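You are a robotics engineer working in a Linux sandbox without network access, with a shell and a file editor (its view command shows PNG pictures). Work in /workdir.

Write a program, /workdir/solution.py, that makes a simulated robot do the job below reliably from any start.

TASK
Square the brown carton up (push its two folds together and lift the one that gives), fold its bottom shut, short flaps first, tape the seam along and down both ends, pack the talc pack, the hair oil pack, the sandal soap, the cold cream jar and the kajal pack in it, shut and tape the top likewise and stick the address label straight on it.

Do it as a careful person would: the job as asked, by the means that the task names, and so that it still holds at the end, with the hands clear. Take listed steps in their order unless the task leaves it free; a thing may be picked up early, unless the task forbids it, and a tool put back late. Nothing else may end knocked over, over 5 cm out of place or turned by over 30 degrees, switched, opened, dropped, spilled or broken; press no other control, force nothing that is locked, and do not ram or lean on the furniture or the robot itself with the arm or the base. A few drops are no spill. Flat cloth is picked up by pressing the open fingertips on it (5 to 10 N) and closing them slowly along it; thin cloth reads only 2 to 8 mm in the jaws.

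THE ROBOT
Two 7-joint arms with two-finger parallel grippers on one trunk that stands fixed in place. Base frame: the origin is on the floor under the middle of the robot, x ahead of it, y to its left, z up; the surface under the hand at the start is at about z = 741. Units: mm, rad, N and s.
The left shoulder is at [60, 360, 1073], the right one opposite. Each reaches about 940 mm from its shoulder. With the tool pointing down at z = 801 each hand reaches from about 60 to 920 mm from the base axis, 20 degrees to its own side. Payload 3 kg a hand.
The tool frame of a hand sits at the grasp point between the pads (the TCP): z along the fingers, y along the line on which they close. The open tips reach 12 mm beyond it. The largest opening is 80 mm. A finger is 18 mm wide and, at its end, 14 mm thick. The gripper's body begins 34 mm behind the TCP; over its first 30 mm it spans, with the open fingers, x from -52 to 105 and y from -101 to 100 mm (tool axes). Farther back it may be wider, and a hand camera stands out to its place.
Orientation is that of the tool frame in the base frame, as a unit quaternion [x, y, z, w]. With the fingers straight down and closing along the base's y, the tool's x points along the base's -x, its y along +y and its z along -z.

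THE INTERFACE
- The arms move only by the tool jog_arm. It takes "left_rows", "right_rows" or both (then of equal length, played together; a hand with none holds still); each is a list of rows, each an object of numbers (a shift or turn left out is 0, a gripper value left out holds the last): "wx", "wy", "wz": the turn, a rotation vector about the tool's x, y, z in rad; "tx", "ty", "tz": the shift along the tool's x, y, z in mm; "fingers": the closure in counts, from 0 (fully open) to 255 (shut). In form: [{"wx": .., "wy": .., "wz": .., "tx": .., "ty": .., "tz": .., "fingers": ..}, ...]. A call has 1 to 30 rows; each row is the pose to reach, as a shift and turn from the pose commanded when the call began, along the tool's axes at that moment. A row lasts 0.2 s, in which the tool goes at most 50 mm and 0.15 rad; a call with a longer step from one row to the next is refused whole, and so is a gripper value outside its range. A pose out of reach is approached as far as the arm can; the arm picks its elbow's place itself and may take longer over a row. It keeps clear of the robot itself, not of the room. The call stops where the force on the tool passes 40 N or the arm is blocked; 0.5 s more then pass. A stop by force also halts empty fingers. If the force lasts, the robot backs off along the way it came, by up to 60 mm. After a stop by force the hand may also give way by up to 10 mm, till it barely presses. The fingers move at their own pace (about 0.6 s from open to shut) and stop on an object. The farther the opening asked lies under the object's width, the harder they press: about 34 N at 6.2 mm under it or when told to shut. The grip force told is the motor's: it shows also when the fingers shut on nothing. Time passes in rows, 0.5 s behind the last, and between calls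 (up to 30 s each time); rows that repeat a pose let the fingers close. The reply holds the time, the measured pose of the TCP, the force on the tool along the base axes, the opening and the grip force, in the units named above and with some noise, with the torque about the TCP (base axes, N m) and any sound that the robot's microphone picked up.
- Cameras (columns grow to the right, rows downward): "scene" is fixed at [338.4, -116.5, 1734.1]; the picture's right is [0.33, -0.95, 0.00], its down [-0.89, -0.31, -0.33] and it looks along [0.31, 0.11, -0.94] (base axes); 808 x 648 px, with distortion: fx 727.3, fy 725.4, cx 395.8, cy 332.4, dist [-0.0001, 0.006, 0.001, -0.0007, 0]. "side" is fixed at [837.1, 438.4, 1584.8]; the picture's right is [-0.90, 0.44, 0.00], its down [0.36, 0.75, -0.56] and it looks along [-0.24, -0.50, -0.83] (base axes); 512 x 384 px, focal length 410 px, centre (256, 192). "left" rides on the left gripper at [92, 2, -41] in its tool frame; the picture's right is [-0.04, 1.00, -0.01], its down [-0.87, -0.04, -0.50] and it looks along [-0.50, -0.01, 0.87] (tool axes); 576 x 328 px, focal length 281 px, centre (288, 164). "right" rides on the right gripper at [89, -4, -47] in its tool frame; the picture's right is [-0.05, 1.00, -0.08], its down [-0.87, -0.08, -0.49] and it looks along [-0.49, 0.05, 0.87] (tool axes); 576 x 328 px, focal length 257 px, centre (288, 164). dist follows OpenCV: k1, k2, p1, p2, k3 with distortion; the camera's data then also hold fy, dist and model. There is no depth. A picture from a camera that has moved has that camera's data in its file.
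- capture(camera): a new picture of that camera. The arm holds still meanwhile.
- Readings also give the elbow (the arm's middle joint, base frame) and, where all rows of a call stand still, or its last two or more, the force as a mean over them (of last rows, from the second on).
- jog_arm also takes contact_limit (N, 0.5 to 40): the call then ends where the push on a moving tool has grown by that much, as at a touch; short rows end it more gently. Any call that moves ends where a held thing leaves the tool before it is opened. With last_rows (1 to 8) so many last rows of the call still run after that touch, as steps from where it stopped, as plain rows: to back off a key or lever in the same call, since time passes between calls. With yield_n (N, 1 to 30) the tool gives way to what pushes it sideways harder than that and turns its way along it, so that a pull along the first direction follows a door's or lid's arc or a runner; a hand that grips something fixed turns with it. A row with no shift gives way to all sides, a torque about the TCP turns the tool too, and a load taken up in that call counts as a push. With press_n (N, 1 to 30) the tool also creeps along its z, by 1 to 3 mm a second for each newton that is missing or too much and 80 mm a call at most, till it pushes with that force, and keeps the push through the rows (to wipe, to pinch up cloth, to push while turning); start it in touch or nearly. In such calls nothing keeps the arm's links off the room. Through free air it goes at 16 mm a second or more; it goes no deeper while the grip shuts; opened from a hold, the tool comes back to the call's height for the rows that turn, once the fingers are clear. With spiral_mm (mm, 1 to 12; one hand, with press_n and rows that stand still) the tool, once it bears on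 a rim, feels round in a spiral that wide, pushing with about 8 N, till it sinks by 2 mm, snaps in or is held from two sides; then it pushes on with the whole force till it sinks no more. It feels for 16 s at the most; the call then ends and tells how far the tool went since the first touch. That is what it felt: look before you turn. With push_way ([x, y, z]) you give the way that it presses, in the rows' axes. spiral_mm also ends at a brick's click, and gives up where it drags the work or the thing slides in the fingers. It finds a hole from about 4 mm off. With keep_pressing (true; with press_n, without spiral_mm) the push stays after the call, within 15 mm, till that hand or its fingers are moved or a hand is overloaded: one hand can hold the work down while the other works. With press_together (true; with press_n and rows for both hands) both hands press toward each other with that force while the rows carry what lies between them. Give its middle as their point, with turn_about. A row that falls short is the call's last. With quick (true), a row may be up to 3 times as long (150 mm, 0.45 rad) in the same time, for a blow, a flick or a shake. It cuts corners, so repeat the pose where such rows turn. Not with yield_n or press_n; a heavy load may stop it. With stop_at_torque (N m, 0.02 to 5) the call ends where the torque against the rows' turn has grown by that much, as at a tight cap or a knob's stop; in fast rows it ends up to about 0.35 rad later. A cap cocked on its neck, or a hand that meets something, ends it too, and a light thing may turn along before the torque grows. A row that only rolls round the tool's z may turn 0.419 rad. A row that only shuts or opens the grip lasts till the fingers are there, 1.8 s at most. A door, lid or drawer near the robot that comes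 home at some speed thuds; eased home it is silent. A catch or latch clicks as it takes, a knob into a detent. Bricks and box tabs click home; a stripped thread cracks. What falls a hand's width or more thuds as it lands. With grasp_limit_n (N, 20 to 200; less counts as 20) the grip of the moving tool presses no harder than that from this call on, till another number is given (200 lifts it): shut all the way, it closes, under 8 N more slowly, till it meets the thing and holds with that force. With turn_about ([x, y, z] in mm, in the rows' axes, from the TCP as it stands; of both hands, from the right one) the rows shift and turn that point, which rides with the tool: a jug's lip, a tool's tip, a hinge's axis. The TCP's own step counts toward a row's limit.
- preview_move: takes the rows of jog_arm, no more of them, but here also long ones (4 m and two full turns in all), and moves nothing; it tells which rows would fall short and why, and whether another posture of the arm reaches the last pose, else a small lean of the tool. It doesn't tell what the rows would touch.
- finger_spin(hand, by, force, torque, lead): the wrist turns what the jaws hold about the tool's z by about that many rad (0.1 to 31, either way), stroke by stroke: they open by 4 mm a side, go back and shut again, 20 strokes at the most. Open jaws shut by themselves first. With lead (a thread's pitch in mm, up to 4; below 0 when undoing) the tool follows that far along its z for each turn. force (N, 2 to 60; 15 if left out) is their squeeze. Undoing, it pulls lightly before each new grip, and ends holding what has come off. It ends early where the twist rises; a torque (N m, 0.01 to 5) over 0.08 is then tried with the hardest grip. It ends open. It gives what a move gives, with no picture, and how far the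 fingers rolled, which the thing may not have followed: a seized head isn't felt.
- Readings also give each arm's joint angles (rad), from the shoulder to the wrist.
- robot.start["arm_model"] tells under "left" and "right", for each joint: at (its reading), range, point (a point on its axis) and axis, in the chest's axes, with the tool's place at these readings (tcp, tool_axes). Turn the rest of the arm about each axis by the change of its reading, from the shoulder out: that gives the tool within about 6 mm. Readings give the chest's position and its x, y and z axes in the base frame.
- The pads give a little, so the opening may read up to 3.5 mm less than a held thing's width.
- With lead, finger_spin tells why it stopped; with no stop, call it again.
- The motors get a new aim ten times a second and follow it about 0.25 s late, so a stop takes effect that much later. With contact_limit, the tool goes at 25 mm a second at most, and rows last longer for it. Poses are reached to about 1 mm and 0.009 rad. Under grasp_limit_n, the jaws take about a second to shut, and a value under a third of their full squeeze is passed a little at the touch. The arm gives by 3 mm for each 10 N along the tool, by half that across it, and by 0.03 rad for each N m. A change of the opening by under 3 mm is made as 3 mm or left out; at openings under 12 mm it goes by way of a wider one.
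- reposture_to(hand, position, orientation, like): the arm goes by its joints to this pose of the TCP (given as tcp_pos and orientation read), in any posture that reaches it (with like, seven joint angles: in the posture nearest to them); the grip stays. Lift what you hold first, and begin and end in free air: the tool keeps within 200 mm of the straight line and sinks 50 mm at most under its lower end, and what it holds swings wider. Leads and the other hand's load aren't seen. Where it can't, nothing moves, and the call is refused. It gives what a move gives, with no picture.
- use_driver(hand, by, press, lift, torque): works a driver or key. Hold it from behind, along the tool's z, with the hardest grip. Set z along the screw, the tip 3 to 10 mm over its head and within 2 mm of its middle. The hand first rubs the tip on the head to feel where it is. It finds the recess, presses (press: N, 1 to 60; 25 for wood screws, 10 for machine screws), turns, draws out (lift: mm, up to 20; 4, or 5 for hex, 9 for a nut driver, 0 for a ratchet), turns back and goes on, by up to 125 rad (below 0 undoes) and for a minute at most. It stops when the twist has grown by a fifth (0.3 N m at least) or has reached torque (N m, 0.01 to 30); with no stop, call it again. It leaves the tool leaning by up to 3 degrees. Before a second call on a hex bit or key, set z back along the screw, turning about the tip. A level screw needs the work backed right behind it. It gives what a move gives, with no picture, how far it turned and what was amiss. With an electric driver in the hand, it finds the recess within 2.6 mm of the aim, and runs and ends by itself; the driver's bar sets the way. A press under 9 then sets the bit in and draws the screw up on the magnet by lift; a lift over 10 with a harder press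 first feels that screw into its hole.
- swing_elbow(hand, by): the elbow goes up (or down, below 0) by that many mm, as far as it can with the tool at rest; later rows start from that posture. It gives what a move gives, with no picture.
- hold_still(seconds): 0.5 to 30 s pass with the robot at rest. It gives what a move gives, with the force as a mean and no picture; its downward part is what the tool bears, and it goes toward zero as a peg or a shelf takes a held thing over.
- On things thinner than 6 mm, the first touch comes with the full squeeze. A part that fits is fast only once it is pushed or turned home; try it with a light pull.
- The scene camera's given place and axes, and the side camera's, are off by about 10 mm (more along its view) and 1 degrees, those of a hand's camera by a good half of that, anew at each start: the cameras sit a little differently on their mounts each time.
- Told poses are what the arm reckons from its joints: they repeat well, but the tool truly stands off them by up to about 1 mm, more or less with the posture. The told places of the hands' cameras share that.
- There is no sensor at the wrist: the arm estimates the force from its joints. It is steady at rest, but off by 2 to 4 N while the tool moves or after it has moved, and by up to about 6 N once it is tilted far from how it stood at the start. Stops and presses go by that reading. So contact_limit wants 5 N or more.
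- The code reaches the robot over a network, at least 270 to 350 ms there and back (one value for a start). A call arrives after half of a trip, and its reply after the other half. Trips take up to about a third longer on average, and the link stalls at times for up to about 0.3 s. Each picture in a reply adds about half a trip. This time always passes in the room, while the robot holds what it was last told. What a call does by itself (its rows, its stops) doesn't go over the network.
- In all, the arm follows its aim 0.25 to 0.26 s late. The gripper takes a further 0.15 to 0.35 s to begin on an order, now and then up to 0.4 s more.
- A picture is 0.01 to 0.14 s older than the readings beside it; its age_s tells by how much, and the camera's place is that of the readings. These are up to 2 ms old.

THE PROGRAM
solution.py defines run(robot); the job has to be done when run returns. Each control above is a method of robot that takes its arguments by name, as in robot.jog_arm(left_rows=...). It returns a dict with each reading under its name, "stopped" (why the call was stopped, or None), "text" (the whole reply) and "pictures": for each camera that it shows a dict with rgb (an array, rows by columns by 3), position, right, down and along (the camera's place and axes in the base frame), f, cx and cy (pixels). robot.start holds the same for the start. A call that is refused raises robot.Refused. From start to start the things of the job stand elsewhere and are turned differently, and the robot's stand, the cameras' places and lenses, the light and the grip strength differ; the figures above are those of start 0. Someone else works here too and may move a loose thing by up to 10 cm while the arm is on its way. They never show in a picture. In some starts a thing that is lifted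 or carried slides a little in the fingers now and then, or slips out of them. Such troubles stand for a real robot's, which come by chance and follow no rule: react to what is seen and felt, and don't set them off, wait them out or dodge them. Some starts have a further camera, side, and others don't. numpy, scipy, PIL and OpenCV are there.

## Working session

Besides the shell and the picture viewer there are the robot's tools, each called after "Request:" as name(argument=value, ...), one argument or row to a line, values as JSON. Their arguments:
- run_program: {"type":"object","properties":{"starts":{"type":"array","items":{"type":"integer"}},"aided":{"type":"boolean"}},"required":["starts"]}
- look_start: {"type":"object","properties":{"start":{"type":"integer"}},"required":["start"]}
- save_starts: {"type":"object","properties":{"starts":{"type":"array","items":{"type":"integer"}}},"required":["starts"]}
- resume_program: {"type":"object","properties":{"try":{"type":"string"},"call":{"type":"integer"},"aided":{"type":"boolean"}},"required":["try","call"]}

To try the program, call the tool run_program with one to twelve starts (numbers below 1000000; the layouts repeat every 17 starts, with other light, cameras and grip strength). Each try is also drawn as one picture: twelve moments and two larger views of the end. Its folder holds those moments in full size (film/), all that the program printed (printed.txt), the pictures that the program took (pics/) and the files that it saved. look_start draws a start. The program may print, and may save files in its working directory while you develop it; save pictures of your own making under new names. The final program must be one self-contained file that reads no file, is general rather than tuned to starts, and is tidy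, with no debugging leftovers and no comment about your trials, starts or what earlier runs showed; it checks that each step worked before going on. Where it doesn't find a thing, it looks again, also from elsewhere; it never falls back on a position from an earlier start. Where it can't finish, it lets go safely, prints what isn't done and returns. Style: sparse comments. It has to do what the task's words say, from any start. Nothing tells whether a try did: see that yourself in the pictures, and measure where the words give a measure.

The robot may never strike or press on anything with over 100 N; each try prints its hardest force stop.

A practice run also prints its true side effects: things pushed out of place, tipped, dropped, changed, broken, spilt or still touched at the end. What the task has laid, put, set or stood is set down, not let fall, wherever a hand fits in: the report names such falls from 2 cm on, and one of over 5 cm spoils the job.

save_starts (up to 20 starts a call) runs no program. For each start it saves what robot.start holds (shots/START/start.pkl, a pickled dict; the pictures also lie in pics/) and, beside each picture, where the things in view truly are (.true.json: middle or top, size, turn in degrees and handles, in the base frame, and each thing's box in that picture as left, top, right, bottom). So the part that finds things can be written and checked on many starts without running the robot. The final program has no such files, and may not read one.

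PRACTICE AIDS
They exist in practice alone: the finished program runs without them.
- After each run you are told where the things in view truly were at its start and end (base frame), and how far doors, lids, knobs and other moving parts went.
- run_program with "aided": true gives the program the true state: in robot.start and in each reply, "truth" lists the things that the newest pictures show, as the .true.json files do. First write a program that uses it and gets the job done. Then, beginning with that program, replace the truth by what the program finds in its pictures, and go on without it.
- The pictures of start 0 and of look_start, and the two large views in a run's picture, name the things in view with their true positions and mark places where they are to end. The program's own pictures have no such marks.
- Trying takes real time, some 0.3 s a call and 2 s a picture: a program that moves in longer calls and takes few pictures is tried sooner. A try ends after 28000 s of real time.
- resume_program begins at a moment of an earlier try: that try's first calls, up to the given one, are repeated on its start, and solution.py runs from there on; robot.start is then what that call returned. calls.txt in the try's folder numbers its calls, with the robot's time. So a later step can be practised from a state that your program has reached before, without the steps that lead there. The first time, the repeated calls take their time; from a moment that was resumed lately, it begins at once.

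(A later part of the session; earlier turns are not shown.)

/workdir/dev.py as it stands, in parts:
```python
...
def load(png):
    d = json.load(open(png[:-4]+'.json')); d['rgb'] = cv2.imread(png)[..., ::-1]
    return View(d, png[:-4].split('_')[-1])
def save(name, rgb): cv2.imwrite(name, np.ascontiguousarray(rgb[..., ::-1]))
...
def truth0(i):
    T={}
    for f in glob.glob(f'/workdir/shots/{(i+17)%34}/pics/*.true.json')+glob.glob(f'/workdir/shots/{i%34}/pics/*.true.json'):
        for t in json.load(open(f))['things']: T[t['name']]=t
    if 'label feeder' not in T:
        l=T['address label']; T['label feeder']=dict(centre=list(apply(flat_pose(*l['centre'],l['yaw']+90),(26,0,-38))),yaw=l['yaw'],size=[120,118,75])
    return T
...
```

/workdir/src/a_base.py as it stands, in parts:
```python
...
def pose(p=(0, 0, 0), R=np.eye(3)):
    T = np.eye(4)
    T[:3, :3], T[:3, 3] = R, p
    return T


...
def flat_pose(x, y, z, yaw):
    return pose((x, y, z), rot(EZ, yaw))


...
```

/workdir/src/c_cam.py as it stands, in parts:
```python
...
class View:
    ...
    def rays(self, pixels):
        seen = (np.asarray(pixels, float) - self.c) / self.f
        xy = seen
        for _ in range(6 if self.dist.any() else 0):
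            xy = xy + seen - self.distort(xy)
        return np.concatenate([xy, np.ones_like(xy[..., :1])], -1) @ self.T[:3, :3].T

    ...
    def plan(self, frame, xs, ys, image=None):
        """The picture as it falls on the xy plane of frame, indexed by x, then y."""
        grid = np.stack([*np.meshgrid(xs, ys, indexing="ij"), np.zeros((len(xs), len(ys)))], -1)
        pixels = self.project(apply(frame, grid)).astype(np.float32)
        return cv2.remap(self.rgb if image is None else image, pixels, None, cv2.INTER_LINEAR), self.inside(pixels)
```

View /workdir/v/a.png

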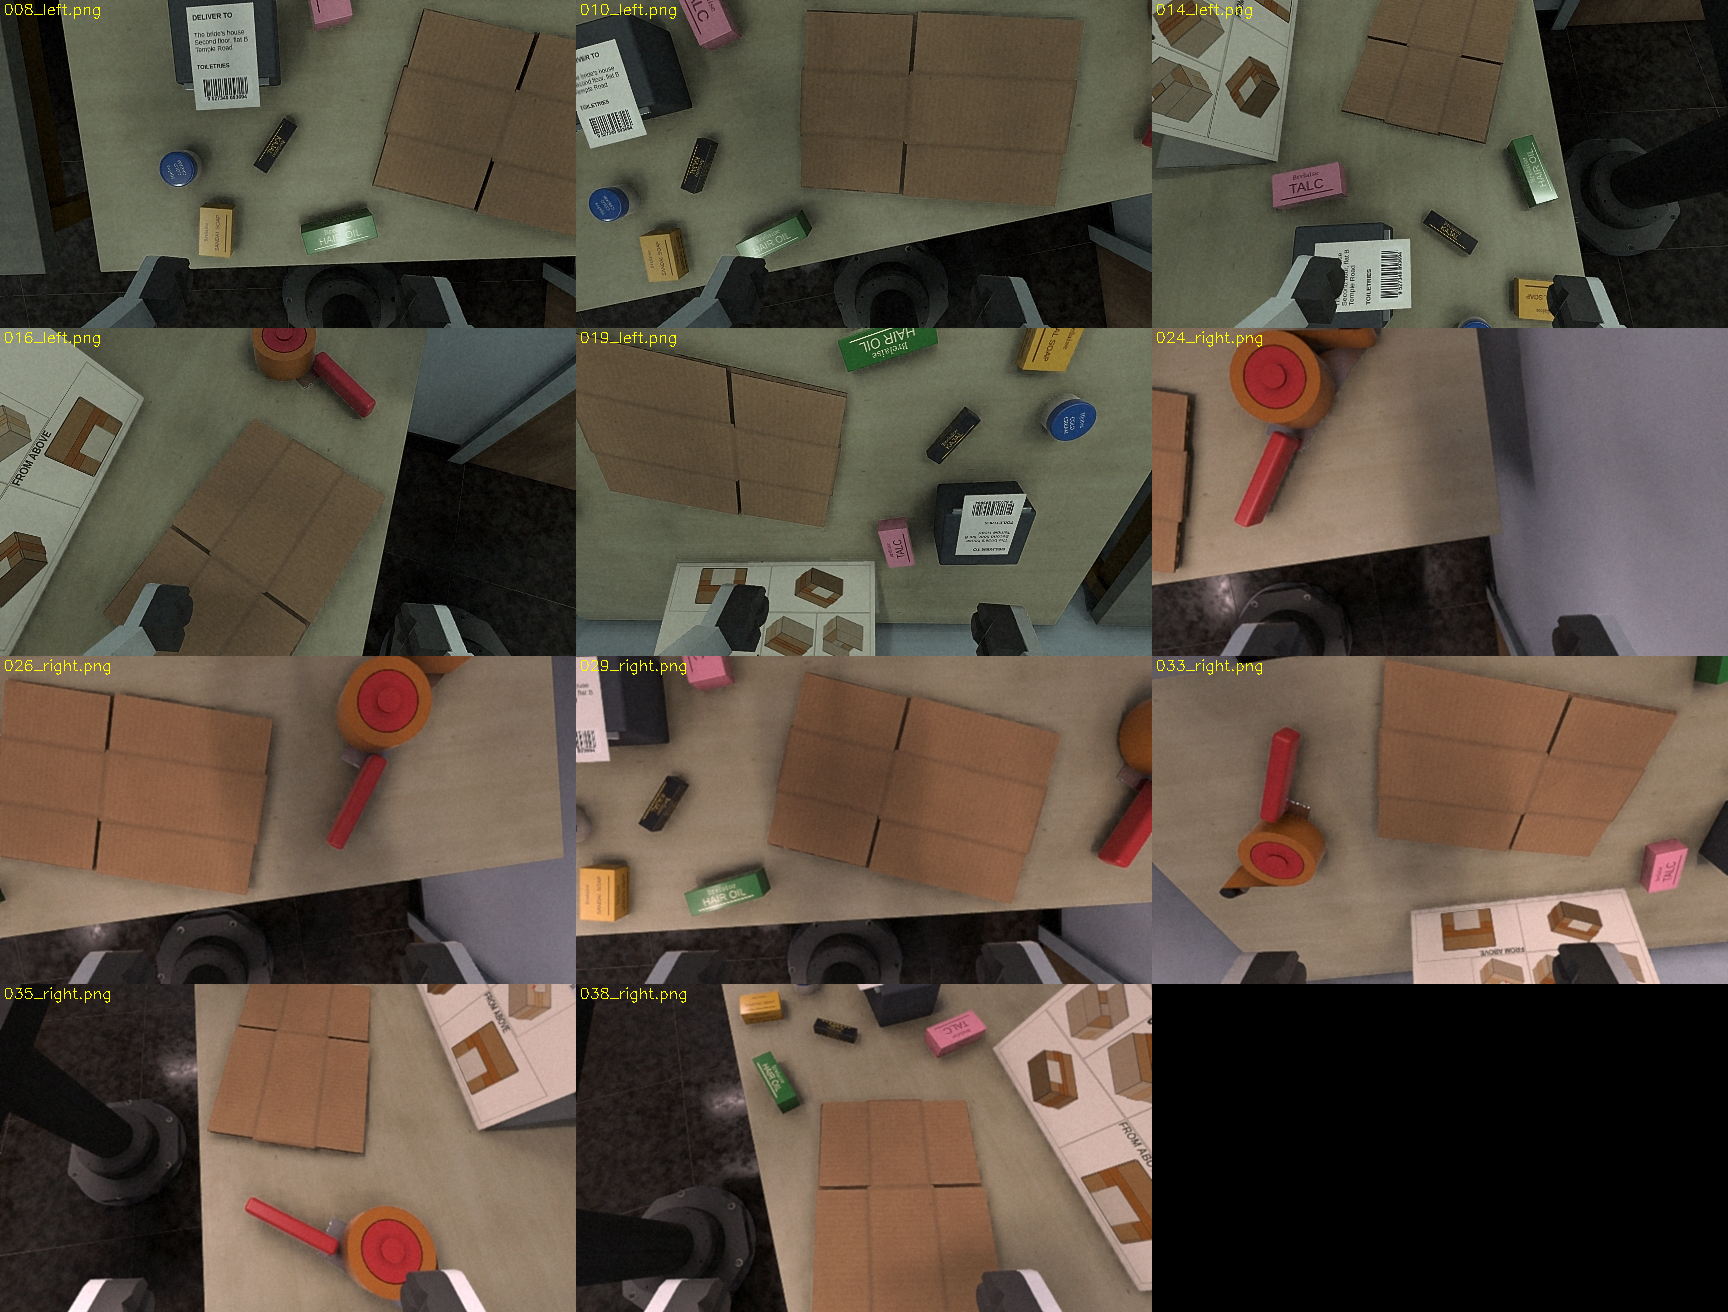

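```bash
cd /workdir && cat runs/073_start104/pics/010_left.json; echo; cat > exp/cal.py <<'EOF'
import sys; sys.path.insert(0,'/workdir')
from dev import *
from itertools import combinations
def views_of(run): return [load(f) for f in sorted(glob.glob(run+'/pics/*.png')) if f[:-4].split('_')[-1] in HANDS]
def marks(v):
    g=cv2.cvtColor(v.rgb,cv2.COLOR_RGB2GRAY)
    g=cv2.convertScaleAbs(g,alpha=150/np.percentile(g,75))
    k,d=cv2.SIFT_create(contrastThreshold=0.02,enable_precise_upscale=True).detectAndCompute(g,None)
    return np.array([p.pt for p in k]),np.sqrt(d/d.sum(1,keepdims=True))
def meet(p,d,q,e):
    n=np.cross(d,e); s=np.linalg.norm(n,axis=-1); n/=s[:,None]
    a=np.sum(np.cross(q-p,e)*n,-1)/s; b=np.sum(np.cross(q-p,d)*n,-1)/s
    return p+a[:,None]*d, np.sum((q-p)*n,-1), np.hypot(a,b), s
def calibrate(views,verbose=True):
    M=[marks(v) for v in views]; I,D=[],[]
    for i,j in combinations(range(len(views)),2):
        m=[(a.queryIdx,a.trainIdx) for a,b in cv2.BFMatcher().knnMatch(M[i][1],M[j][1],2) if a.distance<0.8*b.distance]
        if not m: continue
        m=np.array(m); d,e=views[i].rays(M[i][0][m[:,0]]),views[j].rays(M[j][0][m[:,1]])
        X,miss,r,s=meet(views[i].T[:3,3],d,views[j].T[:3,3],e)
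        ok=(abs(miss)<35)&(abs(X[:,2]-840)<150)&(X[:,0]>450)&(X[:,0]<1300)&(s>0.1)
        if ok.sum()>=5:
            I+=[(i,j)]*ok.sum(); D+=list(np.stack([d[ok]@views[i].T[:3,:3],e[ok]@views[j].T[:3,:3]],1))
    I,D=np.array(I),np.array(D); sig=np.tile([5,5,5,.01,.01,.01],2)
    def fixes(x): return {h:pose(p[:3],Rotation.from_rotvec(p[3:]).as_matrix()) for h,p in zip(HANDS,(x*sig).reshape(2,6))}
    def res(x,keep):
        f=fixes(x); T=np.array([v.T@f[v.name] for v in views])[I[keep]]
        d=np.einsum('nkij,nkj->nki',T[...,:3,:3],D[keep])
        X,miss,r,s=meet(T[:,0,:3,3],d[:,0],T[:,1,:3,3],d[:,1])
        return np.r_[miss/r*270,0.3*x]
    x=np.zeros(12); keep=every=np.ones(len(I),bool)
    for sc in (4,1,0.5):
        o=least_squares(res,x,args=(keep,),loss='cauchy',f_scale=sc); x=o.x
        keep=abs(res(x,every)[:-12])<4*sc
    if verbose:
        r=res(x,keep)[:-12]; nm=np.array([v.name[0] for v in views])
        print(len(I),keep.sum(),'median',np.median(abs(r)).round(2),{k:int((np.char.add(*np.sort(nm[I[keep]],1).T)==k).sum()) for k in('ll','lr','rr')})
        u=np.tile([1,1,1,57.3,57.3,57.3],2)
        with np.printoptions(precision=2): print(' x ',x*sig*u); print(' sd',0.4*np.sqrt(np.diag(np.linalg.inv(o.jac.T@o.jac)))*sig*u)
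    return fixes(x)
if __name__=='__main__':
    for run in sorted(glob.glob('runs/073_*')):
        t=time.time(); V=views_of(run); calibrate(V); print(run,len(V),round(time.time()-t,1))
EOF
python3 exp/cal.py
```

```text
{"position": [695.5, -10.4, 1135.0], "right": [-0.1061, -0.9929, -0.0545], "down": [-0.9865, 0.0982, 0.131], "along": [-0.1247, 0.0678, -0.9899], "f": 284.1, "cx": 288.0, "cy": 164.0, "age_s": 0.031}
1163 944 median 0.28 {'ll': 353, 'lr': 414, 'rr': 177}
 x  [ 4.07 -2.06 -5.11  0.42 -0.68  0.18 -1.73 -3.62 -0.44  0.36  0.35 -0.08]
 sd [0.23 0.26 0.25 0.03 0.03 0.02 0.37 0.37 0.25 0.04 0.04 0.02]
runs/073_start100 13 0.8
1225 950 median 0.22 {'ll': 385, 'lr': 406, 'rr': 159}
 x  [-3.53 -2.76 10.59 -0.24 -0.03  0.29 -1.93 -1.16 10.86  0.02  0.02  0.48]
 sd [0.2  0.24 0.24 0.03 0.02 0.01 0.4  0.41 0.27 0.05 0.05 0.02]
runs/073_start103 13 0.7
629 510 median 0.37 {'ll': 83, 'lr': 186, 'rr': 241}
 x  [-1.4  -6.02 -5.15 -0.17  0.68  0.42  5.2  -2.05  9.37 -0.09 -0.07 -0.02]
 sd [0.73 0.67 0.54 0.08 0.09 0.04 0.53 0.48 0.52 0.05 0.06 0.04]
runs/073_start104 13 0.8
970 811 median 0.24 {'ll': 193, 'lr': 265, 'rr': 353}
 x  [ 5.19 -4.04 -9.15  0.02  0.2   0.28 -3.44 -2.55 -6.48  0.4   0.27 -0.31]
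 sd [0.32 0.45 0.35 0.06 0.04 0.02 0.4  0.36 0.28 0.05 0.05 0.02]
runs/073_start113 13 0.7
```

```bash
cd /workdir && cat > exp/colstat.py <<'EOF'
import sys; sys.path.insert(0,'/workdir')
from dev import *
def table_colour(v,z):
    im,ok=v.plan(pose((0,0,z)),np.arange(620,900,4.),np.arange(-750,300,4.)); p=np.log(im[ok]+4.)
    if len(p)<2000: return None
    p=p[(p[:,0]-p[:,2]<np.median(p[:,0]-p[:,2])+0.15)]
    return np.median(p,0)
S={}
items=[(i,f) for i in range(34) for f in glob.glob(f'shots/{i}/pics/000_*.png')]+[(int(f.split('start')[1].split('/')[0]),f) for f in sorted(glob.glob('runs/073_*/pics/*.png'))]
for i,f in items:
    v=load(f)
    if v.name not in HANDS: continue
    T=truth0(i); z=T['brown carton']['foot_top_z'][0]; t=table_colour(v,z)
    if t is None: continue
    if i in (104,): print(f[-14:],np.exp(t).round(),(t[0]-t[1]).round(2),(t[2]-t[1]).round(2))
    for n in GOODS+('address label','label feeder','brown carton','red tape gun'):
        if n not in T: continue
        o=T[n]; F=flat_pose(*o['centre'],o['yaw'])@pose((0,0,o['size'][2]/2)); a,b=np.array(o['size'][:2])*.3
        if n=='brown carton': F=flat_pose(*o['centre'][:2],z+10,0); a=b=50
        if n=='red tape gun': F=flat_pose(*o['handles'][0],o['yaw'])@pose((133,26,25)); a=b=18
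        if n=='label feeder': F=F@pose((0,45,0)); a,b=40,5
        im,ok=v.plan(F,np.linspace(-a,a,15),np.linspace(-b,b,15))
        if ok.all():
            c=np.median(np.log(im.reshape(-1,3)+4.),0)-t; S.setdefault(n,[]).append((c[0]-c[1],c[2]-c[1],c.max()))
np.set_printoptions(precision=2)
for n,s in S.items():
    s=np.array(s); print(f'{n:16s}',len(s),'u',np.percentile(s[:,0],(3,15,50,85,97)),'v',np.percentile(s[:,1],(3,15,50,85,97)),'l',np.percentile(s[:,2],(3,15,50,85,97)))
print({i:(truth0(i)['address label']['centre'][2]-truth0(i)['brown carton']['foot_top_z'][0],*truth0(i)['address label']['size'][:2]) for i in range(17)})
EOF
python3 exp/colstat.py
```

```text
s/000_left.png [90. 91. 72.] -0.01 -0.23
/000_right.png [121. 102.  85.] 0.17 -0.18
s/008_left.png [96. 87. 68.] 0.1 -0.25
s/010_left.png [92. 82. 62.] 0.12 -0.28
s/014_left.png [ 99. 100.  80.] -0.01 -0.22
s/016_left.png [93. 84. 64.] 0.1 -0.27
s/019_left.png [97. 85. 64.] 0.13 -0.28
/024_right.png [121. 104.  90.] 0.15 -0.14
/026_right.png [129. 110.  93.] 0.16 -0.17
/029_right.png [131. 111.  92.] 0.17 -0.19
/033_right.png [132. 113.  95.] 0.16 -0.17
/035_right.png [146. 105.  79.] 0.33 -0.28
/038_right.png [136. 114.  95.] 0.18 -0.18
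talc pack        90 u [0.   0.23 0.33 0.37 0.4 ] v [0.13 0.18 0.23 0.33 0.43] l [-0.05  0.12  0.29  0.44  0.55]
hair oil pack    90 u [-0.72 -0.58 -0.41 -0.31 -0.22] v [-0.48 -0.4  -0.25 -0.13 -0.01] l [-0.43 -0.27 -0.14  0.    0.26]
sandal soap      83 u [-0.03  0.07  0.14  0.19  0.22] v [-1.23 -1.05 -0.85 -0.61  0.01] l [-0.41  0.16  0.26  0.41  0.51]
cold cream jar   63 u [-0.78 -0.59 -0.43 -0.26 -0.2 ] v [0.47 0.6  0.74 0.81 0.85] l [0.01 0.08 0.16 0.23 0.43]
kajal pack       92 u [-0.15 -0.07  0.01  0.06  0.09] v [-0.24 -0.14 -0.01  0.14  0.24] l [-1.17 -1.   -0.79 -0.51 -0.23]
address label    62 u [-0.13 -0.08 -0.05 -0.03 -0.01] v [0.04 0.06 0.09 0.15 0.17] l [0.26 0.4  0.48 0.61 0.75]
label feeder     58 u [-0.2  -0.14 -0.1  -0.04 -0.01] v [0.01 0.08 0.15 0.2  0.25] l [-0.73 -0.67 -0.54 -0.    0.3 ]
brown carton     91 u [0.01 0.05 0.14 0.18 0.2 ] v [-0.32 -0.26 -0.21 -0.03 -0.01] l [-0.42 -0.27 -0.16 -0.04  0.05]
red tape gun     7 u [0.75 0.8  0.86 0.95 1.02] v [-0.07  0.15  0.21  0.26  0.41] l [-0.17 -0.05  0.03  0.08  0.08]
{0: (75.0, 76.0, 114.0), 1: (75.0, 76.0, 114.0), 2: (75.0, 76.0, 114.0), 3: (75.0, 76.0, 114.0), 4: (75.0, 76.0, 114.0), 5: (75.0, 76.0, 114.0), 6: (75.0, 76.0, 114.0), 7: (75.0, 76.0, 114.0), 8: (75.0, 76.0, 114.0), 9: (75.0, 76.0, 114.0), 10: (75.0, 76.0, 114.0), 11: (75.0, 76.0, 114.0), 12: (75.0, 76.0, 114.0), 13: (75.0, 76.0, 114.0), 14: (76.0, 76.0, 114.0), 15: (75.0, 76.0, 114.0), 16: (76.0, 76.0, 114.0)}
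```

```bash
cd /workdir && cat > exp/cls.py <<'EOF'
import sys; sys.path.insert(0,'/workdir'); sys.path.insert(0,'/workdir/exp')
from cal import *
def table_colour(views):
    p=np.log(np.vstack([im[ok] for im,ok in (v.plan(pose((0,0,741)),np.arange(620,900,4.),np.arange(-750,300,4.)) for v in views)])+4.)
    w=p[:,0]-p[:,2]
    return np.median(p[abs(w-np.percentile(w,35))<0.12],0)
TINT={'talc':(.35,.25),'red':(.86,.21),'oil':(-.41,-.25),'soap':(.14,-.85),'jar':(-.43,.74),'card':(.17,-.23)}
COL={'talc':(255,130,200),'red':(255,0,0),'oil':(0,200,0),'soap':(255,230,0),'jar':(0,80,255),'card':(150,90,40)}
run=sys.argv[1]; V=views_of(run); tc={h:table_colour([v for v in V if v.name==h]) for h in HANDS}; out=[]
for k in eval(sys.argv[2]):
    v=V[k]; c=np.log(cv2.GaussianBlur(v.rgb.astype(np.float32),(0,0),0.7)+4)-tc[v.name]; uv=c[...,0]-c[...,1]+1j*(c[...,2]-c[...,1]); l=c.max(-1)
    im=np.full_like(v.rgb,128); im[l<-0.55]=0; im[(l>0.25)&(abs(uv)<.25)]=255
    for n in ('card','talc','red','oil','soap','jar'):
        q=uv/complex(*TINT[n]); im[q.real-1.0*abs(q.imag)>0.5]=COL[n]
    ch=np.dstack([128+uv.real*200,128+l*0,128+uv.imag*200]).clip(0,255).astype(np.uint8)
    out.append(np.hstack([v.rgb,im,ch]))
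save('v/a.png',np.vstack(out))
EOF
python3 exp/cls.py runs/073_start104 '(2,6,9,12)'
```

```text
(no output)
```

View /workdir/v/a.png

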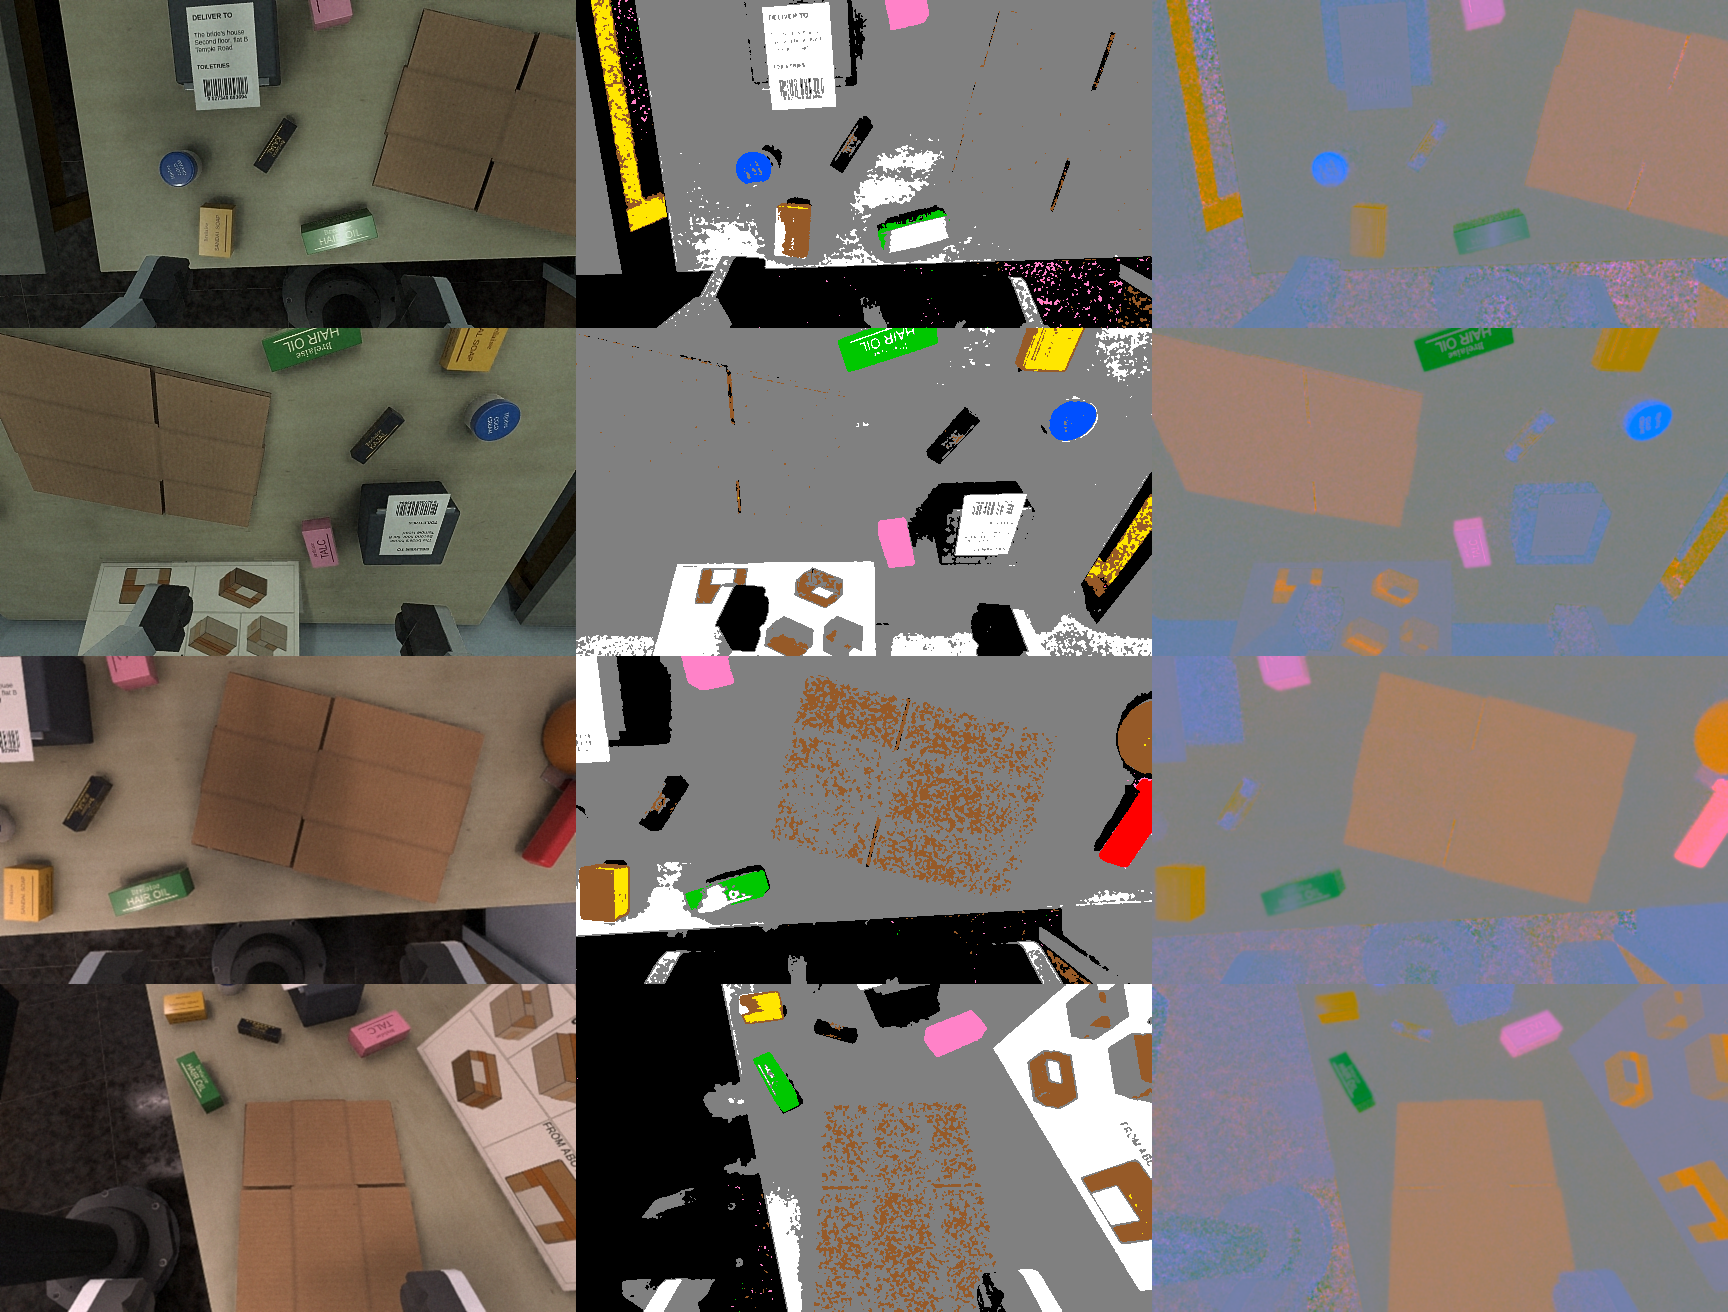

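```bash
cd /workdir && ls -la . src exp && wc -l src/*.py dev.py && cat src/a_base.py src/a_kin.py src/b_arms.py
```

```text
.:
total 80
drwxr-xr-x 10 agent agent  4096 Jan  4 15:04 .
drwxr-xr-x 22 root  root   4096 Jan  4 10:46 ..
drwxr-xr-x  2 agent agent  4096 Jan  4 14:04 __pycache__
-rw-r--r--  1 agent agent  1339 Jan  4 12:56 col.py
-rw-r--r--  1 agent agent   639 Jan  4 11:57 crop.py
-rw-r--r--  1 agent agent 10569 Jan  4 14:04 dev.py
drwxr-xr-x  2 agent agent  4096 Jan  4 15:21 exp
-rw-r--r--  1 agent agent   601 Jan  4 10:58 mont.py
drwxr-xr-x  2 agent agent  4096 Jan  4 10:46 pics
drwxr-xr-x 76 agent agent  4096 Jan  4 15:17 runs
drwxr-xr-x 36 agent agent  4096 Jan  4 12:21 shots
-rw-r--r--  1 agent agent   759 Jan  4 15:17 solution.py
drwxr-xr-x  2 agent agent  4096 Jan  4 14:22 src
drwxr-xr-x  3 agent agent  4096 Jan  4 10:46 start0
drwxr-xr-x  2 agent agent  4096 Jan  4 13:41 v

exp:
total 36
drwxr-xr-x  2 agent agent 4096 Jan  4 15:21 .
drwxr-xr-x 10 agent agent 4096 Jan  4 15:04 ..
-rw-r--r--  1 agent agent 2602 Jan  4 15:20 cal.py
-rw-r--r--  1 agent agent 1204 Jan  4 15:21 cls.py
-rw-r--r--  1 agent agent 1779 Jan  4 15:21 colstat.py
-rw-r--r--  1 agent agent 2716 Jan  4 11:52 flaps_ok.py
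-rw-r--r--  1 agent agent 1077 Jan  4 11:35 layouts.py
-rw-r--r--  1 agent agent 1636 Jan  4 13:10 packopt.py
-rw-r--r--  1 agent agent 2397 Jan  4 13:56 plansim.py

src:
total 72
drwxr-xr-x  2 agent agent  4096 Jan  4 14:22 .
drwxr-xr-x 10 agent agent  4096 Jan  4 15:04 ..
-rw-r--r--  1 agent agent  1930 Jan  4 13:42 a_base.py
-rw-r--r--  1 agent agent  4208 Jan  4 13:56 a_kin.py
-rw-r--r--  1 agent agent  6824 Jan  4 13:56 b_arms.py
-rw-r--r--  1 agent agent  2250 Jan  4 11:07 c_cam.py
-rw-r--r--  1 agent agent  1669 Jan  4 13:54 d_shapes.py
-rw-r--r--  1 agent agent 12238 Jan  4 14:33 e_carton.py
-rw-r--r--  1 agent agent  4407 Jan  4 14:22 f_tape.py
-rw-r--r--  1 agent agent 13773 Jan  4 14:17 g_goods.py
   95 src/a_base.py
   88 src/a_kin.py
  145 src/b_arms.py
   47 src/c_cam.py
   44 src/d_shapes.py
  233 src/e_carton.py
  102 src/f_tape.py
  233 src/g_goods.py
  170 dev.py
 1157 total
import re
from itertools import product

import cv2
import numpy as np
from scipy import ndimage
from scipy.optimize import least_squares
from scipy.spatial.transform import Rotation

HANDS = ("left", "right")
EX, EY, EZ = np.eye(3)
rad, deg = np.radians, np.degrees
SIDES = tuple(zip(HANDS, (1, -1)))
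TABLE = 741.0


class Failed(Exception):
    pass


# ---------------------------------------------------------------- geometry

def unit(v):
    v = np.asarray(v, float)
    return v / np.linalg.norm(v)


def sin(angle):
    return np.sin(rad(angle))


def cos(angle):
    return np.cos(rad(angle))


def wrap(angle, period=360.0):
    return (angle + period / 2) % period - period / 2


def heading(v):
    return deg(np.arctan2(v[1], v[0]))


def rot(axis, angle):
    return Rotation.from_rotvec(unit(axis) * rad(angle)).as_matrix()


def pose(p=(0, 0, 0), R=np.eye(3)):
    T = np.eye(4)
    T[:3, :3], T[:3, 3] = R, p
    return T


def inv(T):
    return pose(-T[:3, :3].T @ T[:3, 3], T[:3, :3].T)


def apply(T, points):
    return np.asarray(points, float) @ T[:3, :3].T + T[:3, 3]


def flat_pose(x, y, z, yaw):
    return pose((x, y, z), rot(EZ, yaw))


def shifted(T, by):
    return pose(T[:3, 3] + np.asarray(by, float), T[:3, :3])


def turn_about(point, axis, angle):
    R = rot(axis, angle)
    return pose(np.asarray(point, float) - R @ point, R)


def aim(z, x):
    """Tool axes with the fingers along z and the camera's side toward x."""
    z = unit(z)
    y = unit(np.cross(z, x))
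    return np.column_stack([np.cross(y, z), y, z])


def rotvec(R):
    return Rotation.from_matrix(R).as_rotvec()


def gap(A, B):
    return np.linalg.norm(A[:3, 3] - B[:3, 3]), np.linalg.norm(rotvec(A[:3, :3].T @ B[:3, :3]))


def blend(A, B, s):
    turn = Rotation.from_rotvec(rotvec(A[:3, :3].T @ B[:3, :3]) * s).as_matrix()
    return pose(A[:3, 3] * (1 - s) + B[:3, 3] * s, A[:3, :3] @ turn)


DOWN = aim(-EZ, -EX)


class Chain:
    """One arm's joints, to foresee what it can reach."""

    def __init__(self, model, chest):
        self.zero = np.array(model["at"])
        self.low, self.high = np.array(model["range"]).T
        self.points = apply(chest, model["point"])
        self.axes = np.array([chest[:3, :3] @ unit(a) for a in model["axis"]])
        self.skew = np.array([np.cross(np.eye(3), a) for a in self.axes])
        self.skew2 = self.skew @ self.skew
        self.tool = chest @ pose(model["tcp"], Rotation.from_matrix(np.array(model["tool_axes"]).T).as_matrix())
        self.shoulder = self.points[0]
        self.low[3] = max(self.low[3], 0.55)
        self.wary = np.array([0.1, 0.1, 0.1, 0, 0.1, 0.1, 0.2])

    def forward(self, q):
        d = (q - self.zero)[:, None, None]
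        turns = np.eye(3) + np.sin(d) * self.skew + (1 - np.cos(d)) * self.skew2
        R, p = np.eye(3), np.zeros(3)
        points, axes = np.empty((7, 3)), np.empty((7, 3))
        for i in range(7):
            points[i], axes[i] = R @ self.points[i] + p, R @ self.axes[i]
            R = R @ turns[i]
            p = points[i] - R @ self.points[i]
        return pose(p, R) @ self.tool, points, axes

    def wrist(self, T):
        back = T[:3, 3] - 207 * T[:3, 2]
        toward = self.shoulder - back
        return back + 88 * unit(toward - toward @ T[:3, 2] * T[:3, 2])

    def span(self, T):
        """From the shoulder to the wrist; the stretched arm has 720."""
        return np.linalg.norm(self.wrist(T) - self.shoulder)

    def solve(self, goal, q, steps=25):
        """Joint angles near q for that pose, and by how many mm they miss it."""
        q = q.copy()
        for k in range(steps + 1):
            T, points, axes = self.forward(q)
            error = np.r_[(goal[:3, 3] - T[:3, 3]) / 300, cv2.Rodrigues(goal[:3, :3] @ T[:3, :3].T)[0][:, 0]]
            miss = 300 * np.linalg.norm(error)
            if k == steps or (miss < 0.5 and k >= 2):
                return q, miss
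            J = np.vstack([np.cross(axes, T[:3, 3] - points).T / 300, axes.T])
            ease = 0.3 * (np.maximum(self.low + 0.5 - q, 0) - np.maximum(q - self.high + 0.5, 0)) * (k < steps - 8)
            for _ in range(2):
                back = J.T @ np.linalg.inv(J @ J.T + 0.002 * np.eye(6))
                dq = back @ error + ease - back @ (J @ ease)
                ended = ((q <= self.low) & (dq < 0)) | ((q >= self.high) & (dq > 0))
                if not ended.any():
                    break
                J[:, ended] = 0
            q = np.clip(q + dq / max(1.0, np.abs(dq).max() / 0.3), self.low, self.high)

    def follow(self, q, poses):
        """The posture at the end of the way, and the least room on it; below 0 if the way fails."""
        room, here = 9.0, self.forward(q)[0]
        for goal in poses:
            d, a = gap(here, goal)
            n = int(max(d / 80, a / 0.3)) + 1
            for i in range(n):
                q, miss = self.solve(blend(here, goal, (i + 1) / n), q)
                if miss > 1.5:
                    return q, -miss
                elbow = self.forward(q)[1][3] - self.shoulder
                room = min(room, max(0, (np.minimum(q - self.low, self.high - q) - self.wary).min()), (elbow[2] + 90) / 300,
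                           0.15 + abs(q[5]) / 2)
            here = goal
        return q, room

    def posture(self, poses, near):
        """A posture at the first pose, with the elbow up, from which the others are best followed; and its room."""
        toward = rad(heading(poses[0][:3, 3] - 200 * poses[0][:3, 2] - self.shoulder))
        side = np.sign(self.shoulder[1])
        seeds = [near] + [np.array([toward + side * swing, 0.5, -side * swing, 1.7, q5, 0.9, q7])
                          for swing in (0.0, 0.7) for q5 in (-1.3, 0.0, 1.3) for q7 in (-2.4, 0.8)]
        best = (-np.inf, near, -9.0)
        for seed in seeds:
            q, miss = self.solve(poses[0], seed, 50)
            if miss < 1.0:
                room = self.follow(q, poses)[1]
                score = min(room, 0.5) - 0.02 * np.abs(q - near).sum()
                if score > best[0]:
                    best = (score, q, room)
        return best[1:]


# ---------------------------------------------------------------- arms

class Arms:
    """Moves the tools through poses of the base frame and keeps track of what is commanded."""

    def __init__(self, robot):
        self.robot = robot
        self.last = robot.start
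        self.cmd = {h: self.measured(h) for h in HANDS}
        chest = pose(self.last["chest position"], np.array(self.last["chest axes"]).T)
        self.chain = {h: Chain(self.last["arm_model"][h], chest) for h in HANDS}
        self.high = TABLE + 310
        self.heard = []

    def measured(self, hand):
        return pose(self.last[hand + "_tcp_pos"], Rotation.from_quat(self.last[hand + "_orientation"]).as_matrix())

    def force(self, hand):
        return np.array(self.last[hand + "_force"], float)

    def width(self, hand):
        return self.last[hand + "_grip_width"]

    def joints(self, hand):
        return np.array(self.last[hand + "_joint angles"], float)

    def call(self, control, **args):
        reply = getattr(self.robot, control)(**args)
        self.last = {**self.last, **reply}
        for sounds in re.findall(r"heard: (.*)", reply["text"]):
            self.heard += re.findall(r"\w+", sounds)
        return reply

    def rows(self, hand, poses, openings):
        rows = []
        for T, opening in zip(poses, openings):
            D = inv(self.cmd[hand]) @ T
            row = dict(zip(("tx", "ty", "tz", "wx", "wy", "wz"), map(float, np.r_[D[:3, 3], rotvec(D[:3, :3])])))
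            if opening is not None:
                row["fingers"] = int(round(255 * (1 - np.clip(opening, 0, 80) / 80)))
            rows.append(row)
        return rows

    def move(self, ways, step=45.0, turn=0.14, opening=None, holding=False, **options):
        """ways: a pose or a list of poses for each hand, or a list of such with one pose each.
        opening: one for all, or one for each pose. Returns why the move was stopped, or None."""
        if isinstance(ways, list):
            ways = {h: [w[h] for w in ways] for h in ways[0]}
        ways = {h: [w] if isinstance(w, np.ndarray) else list(w) for h, w in ways.items()}
        legs = max(map(len, ways.values()))
        ways = {h: [self.cmd[h]] + w + w[-1:] * (legs - len(w)) for h, w in ways.items()}
        dense, openings = {h: [] for h in ways}, []
        for k in range(legs):
            spans = [gap(w[k], w[k + 1]) for w in ways.values()]
            n = max(1, int(np.ceil(max(max(d / step, a / turn) for d, a in spans) - 1e-6)))
            openings += [opening[k] if np.ndim(opening) else opening] * n
            for h, w in ways.items():
                dense[h] += [blend(w[k], w[k + 1], (i + 1) / n) for i in range(n)]
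        k = 0
        while k < len(openings):
            part = {h: d[k:k + 30] for h, d in dense.items()}
            reply = self.call("jog_arm", **{h + "_rows": self.rows(h, d, openings[k:]) for h, d in part.items()}, **options)
            why = reply["stopped"] or ("out of reach" if "out of reach" in reply["text"] else None)
            for h, d in part.items():
                self.cmd[h] = d[-1]
                if why or "press_n" in options:
                    self.resync(h)
            row = re.search(r"stopped in row (\d+)", reply["text"])
            if why and (holding or "left the tool" not in reply["text"]):
                return why
            k += int(row.group(1)) if row else 30
        return None

    def resync(self, hand):
        self.cmd[hand] = self.measured(hand)

    def grip(self, hands, opening, **options):
        hands = [hands] if isinstance(hands, str) else hands
        self.move({h: self.cmd[h] for h in hands}, opening=opening, **options)
        return self.width(hands[0])

    def go(self, ways, **options):
        why = self.move(ways, **options)
        if why:
            raise Failed("a move was stopped: " + why)

    def reposture(self, hand, goal, q, depth=0):
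        try:
            reply = self.call("reposture_to", hand=hand, position=goal[:3, 3].tolist(), like=q.tolist(),
                              orientation=Rotation.from_matrix(goal[:3, :3]).as_quat().tolist())
        except self.robot.Refused as refusal:
            if depth > 2:
                raise Failed(f"the {hand} arm finds no way: {refusal}")
            chain, half = self.chain[hand], (self.joints(hand) + q) / 2
            middle = pose((self.cmd[hand][:3, 3] + goal[:3, 3]) / 2 + 40 * EZ, chain.forward(half)[0][:3, :3])
            half = chain.solve(middle, half, 40)[0]
            self.reposture(hand, chain.forward(half)[0], half, depth + 1)
            return self.reposture(hand, goal, q, depth + 1)
        self.cmd[hand] = goal
        if reply["stopped"]:
            self.resync(hand)
            raise Failed("a move was stopped: " + reply["stopped"])

    def above(self, hand, T):
        inward = unit((self.chain[hand].shoulder - T[:3, 3]) * (1, 1, 0))
        rise = max(self.high - T[2, 3], 0.0)
        return shifted(T, rise * (EZ + 0.12 * inward))

    def reaches(self, hand, way, room=0.05):
        return self.chain[hand].posture([self.above(hand, way[0])] + way, self.joints(hand))[1] > room

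    def bring(self, hand, way, opening=None, **options):
        """Takes the hand over everything to above the way's start, in a posture that can follow the way."""
        chain, goal = self.chain[hand], self.above(hand, way[0])
        if self.cmd[hand][2, 3] < self.high - 1:
            why = self.move({hand: self.above(hand, self.cmd[hand])}, **options)
            if why and (why != "out of reach" or self.cmd[hand][2, 3] < self.high - 200):
                raise Failed("a move was stopped: " + why)
        room = chain.follow(self.joints(hand), [goal] + way)[1]
        if gap(self.cmd[hand], goal)[1] > 2.6:
            room = -1.0
        q, best = chain.posture([goal] + way, self.joints(hand)) if room < 0.3 else (None, room)
        if max(room, best) < 0:
            raise Failed(f"the {hand} hand can't reach {way[0][:3, 3].round()}")
        if room < 0 or room < best - 0.1:
            self.reposture(hand, goal, q)
        why = self.move({hand: goal}, opening=opening, **options)
        if why == "out of reach":
            self.reposture(hand, goal, chain.posture([goal] + way, self.joints(hand))[0])
            why = self.move({hand: goal}, opening=opening, **options)
        if why:
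            raise Failed("a move was stopped: " + why)

    def bring_both(self, ways, opening):
        for hand in HANDS:
            self.bring(hand, [w[hand] for w in ways], opening)
        self.go(ways[0], step=35)

    def rest(self, hand):
        side = 1 if hand == "left" else -1
        place = pose((430, side * 520, self.high + 20), DOWN)
        if gap(self.cmd[hand], place)[0] > 20:
            self.bring(hand, [place])
```

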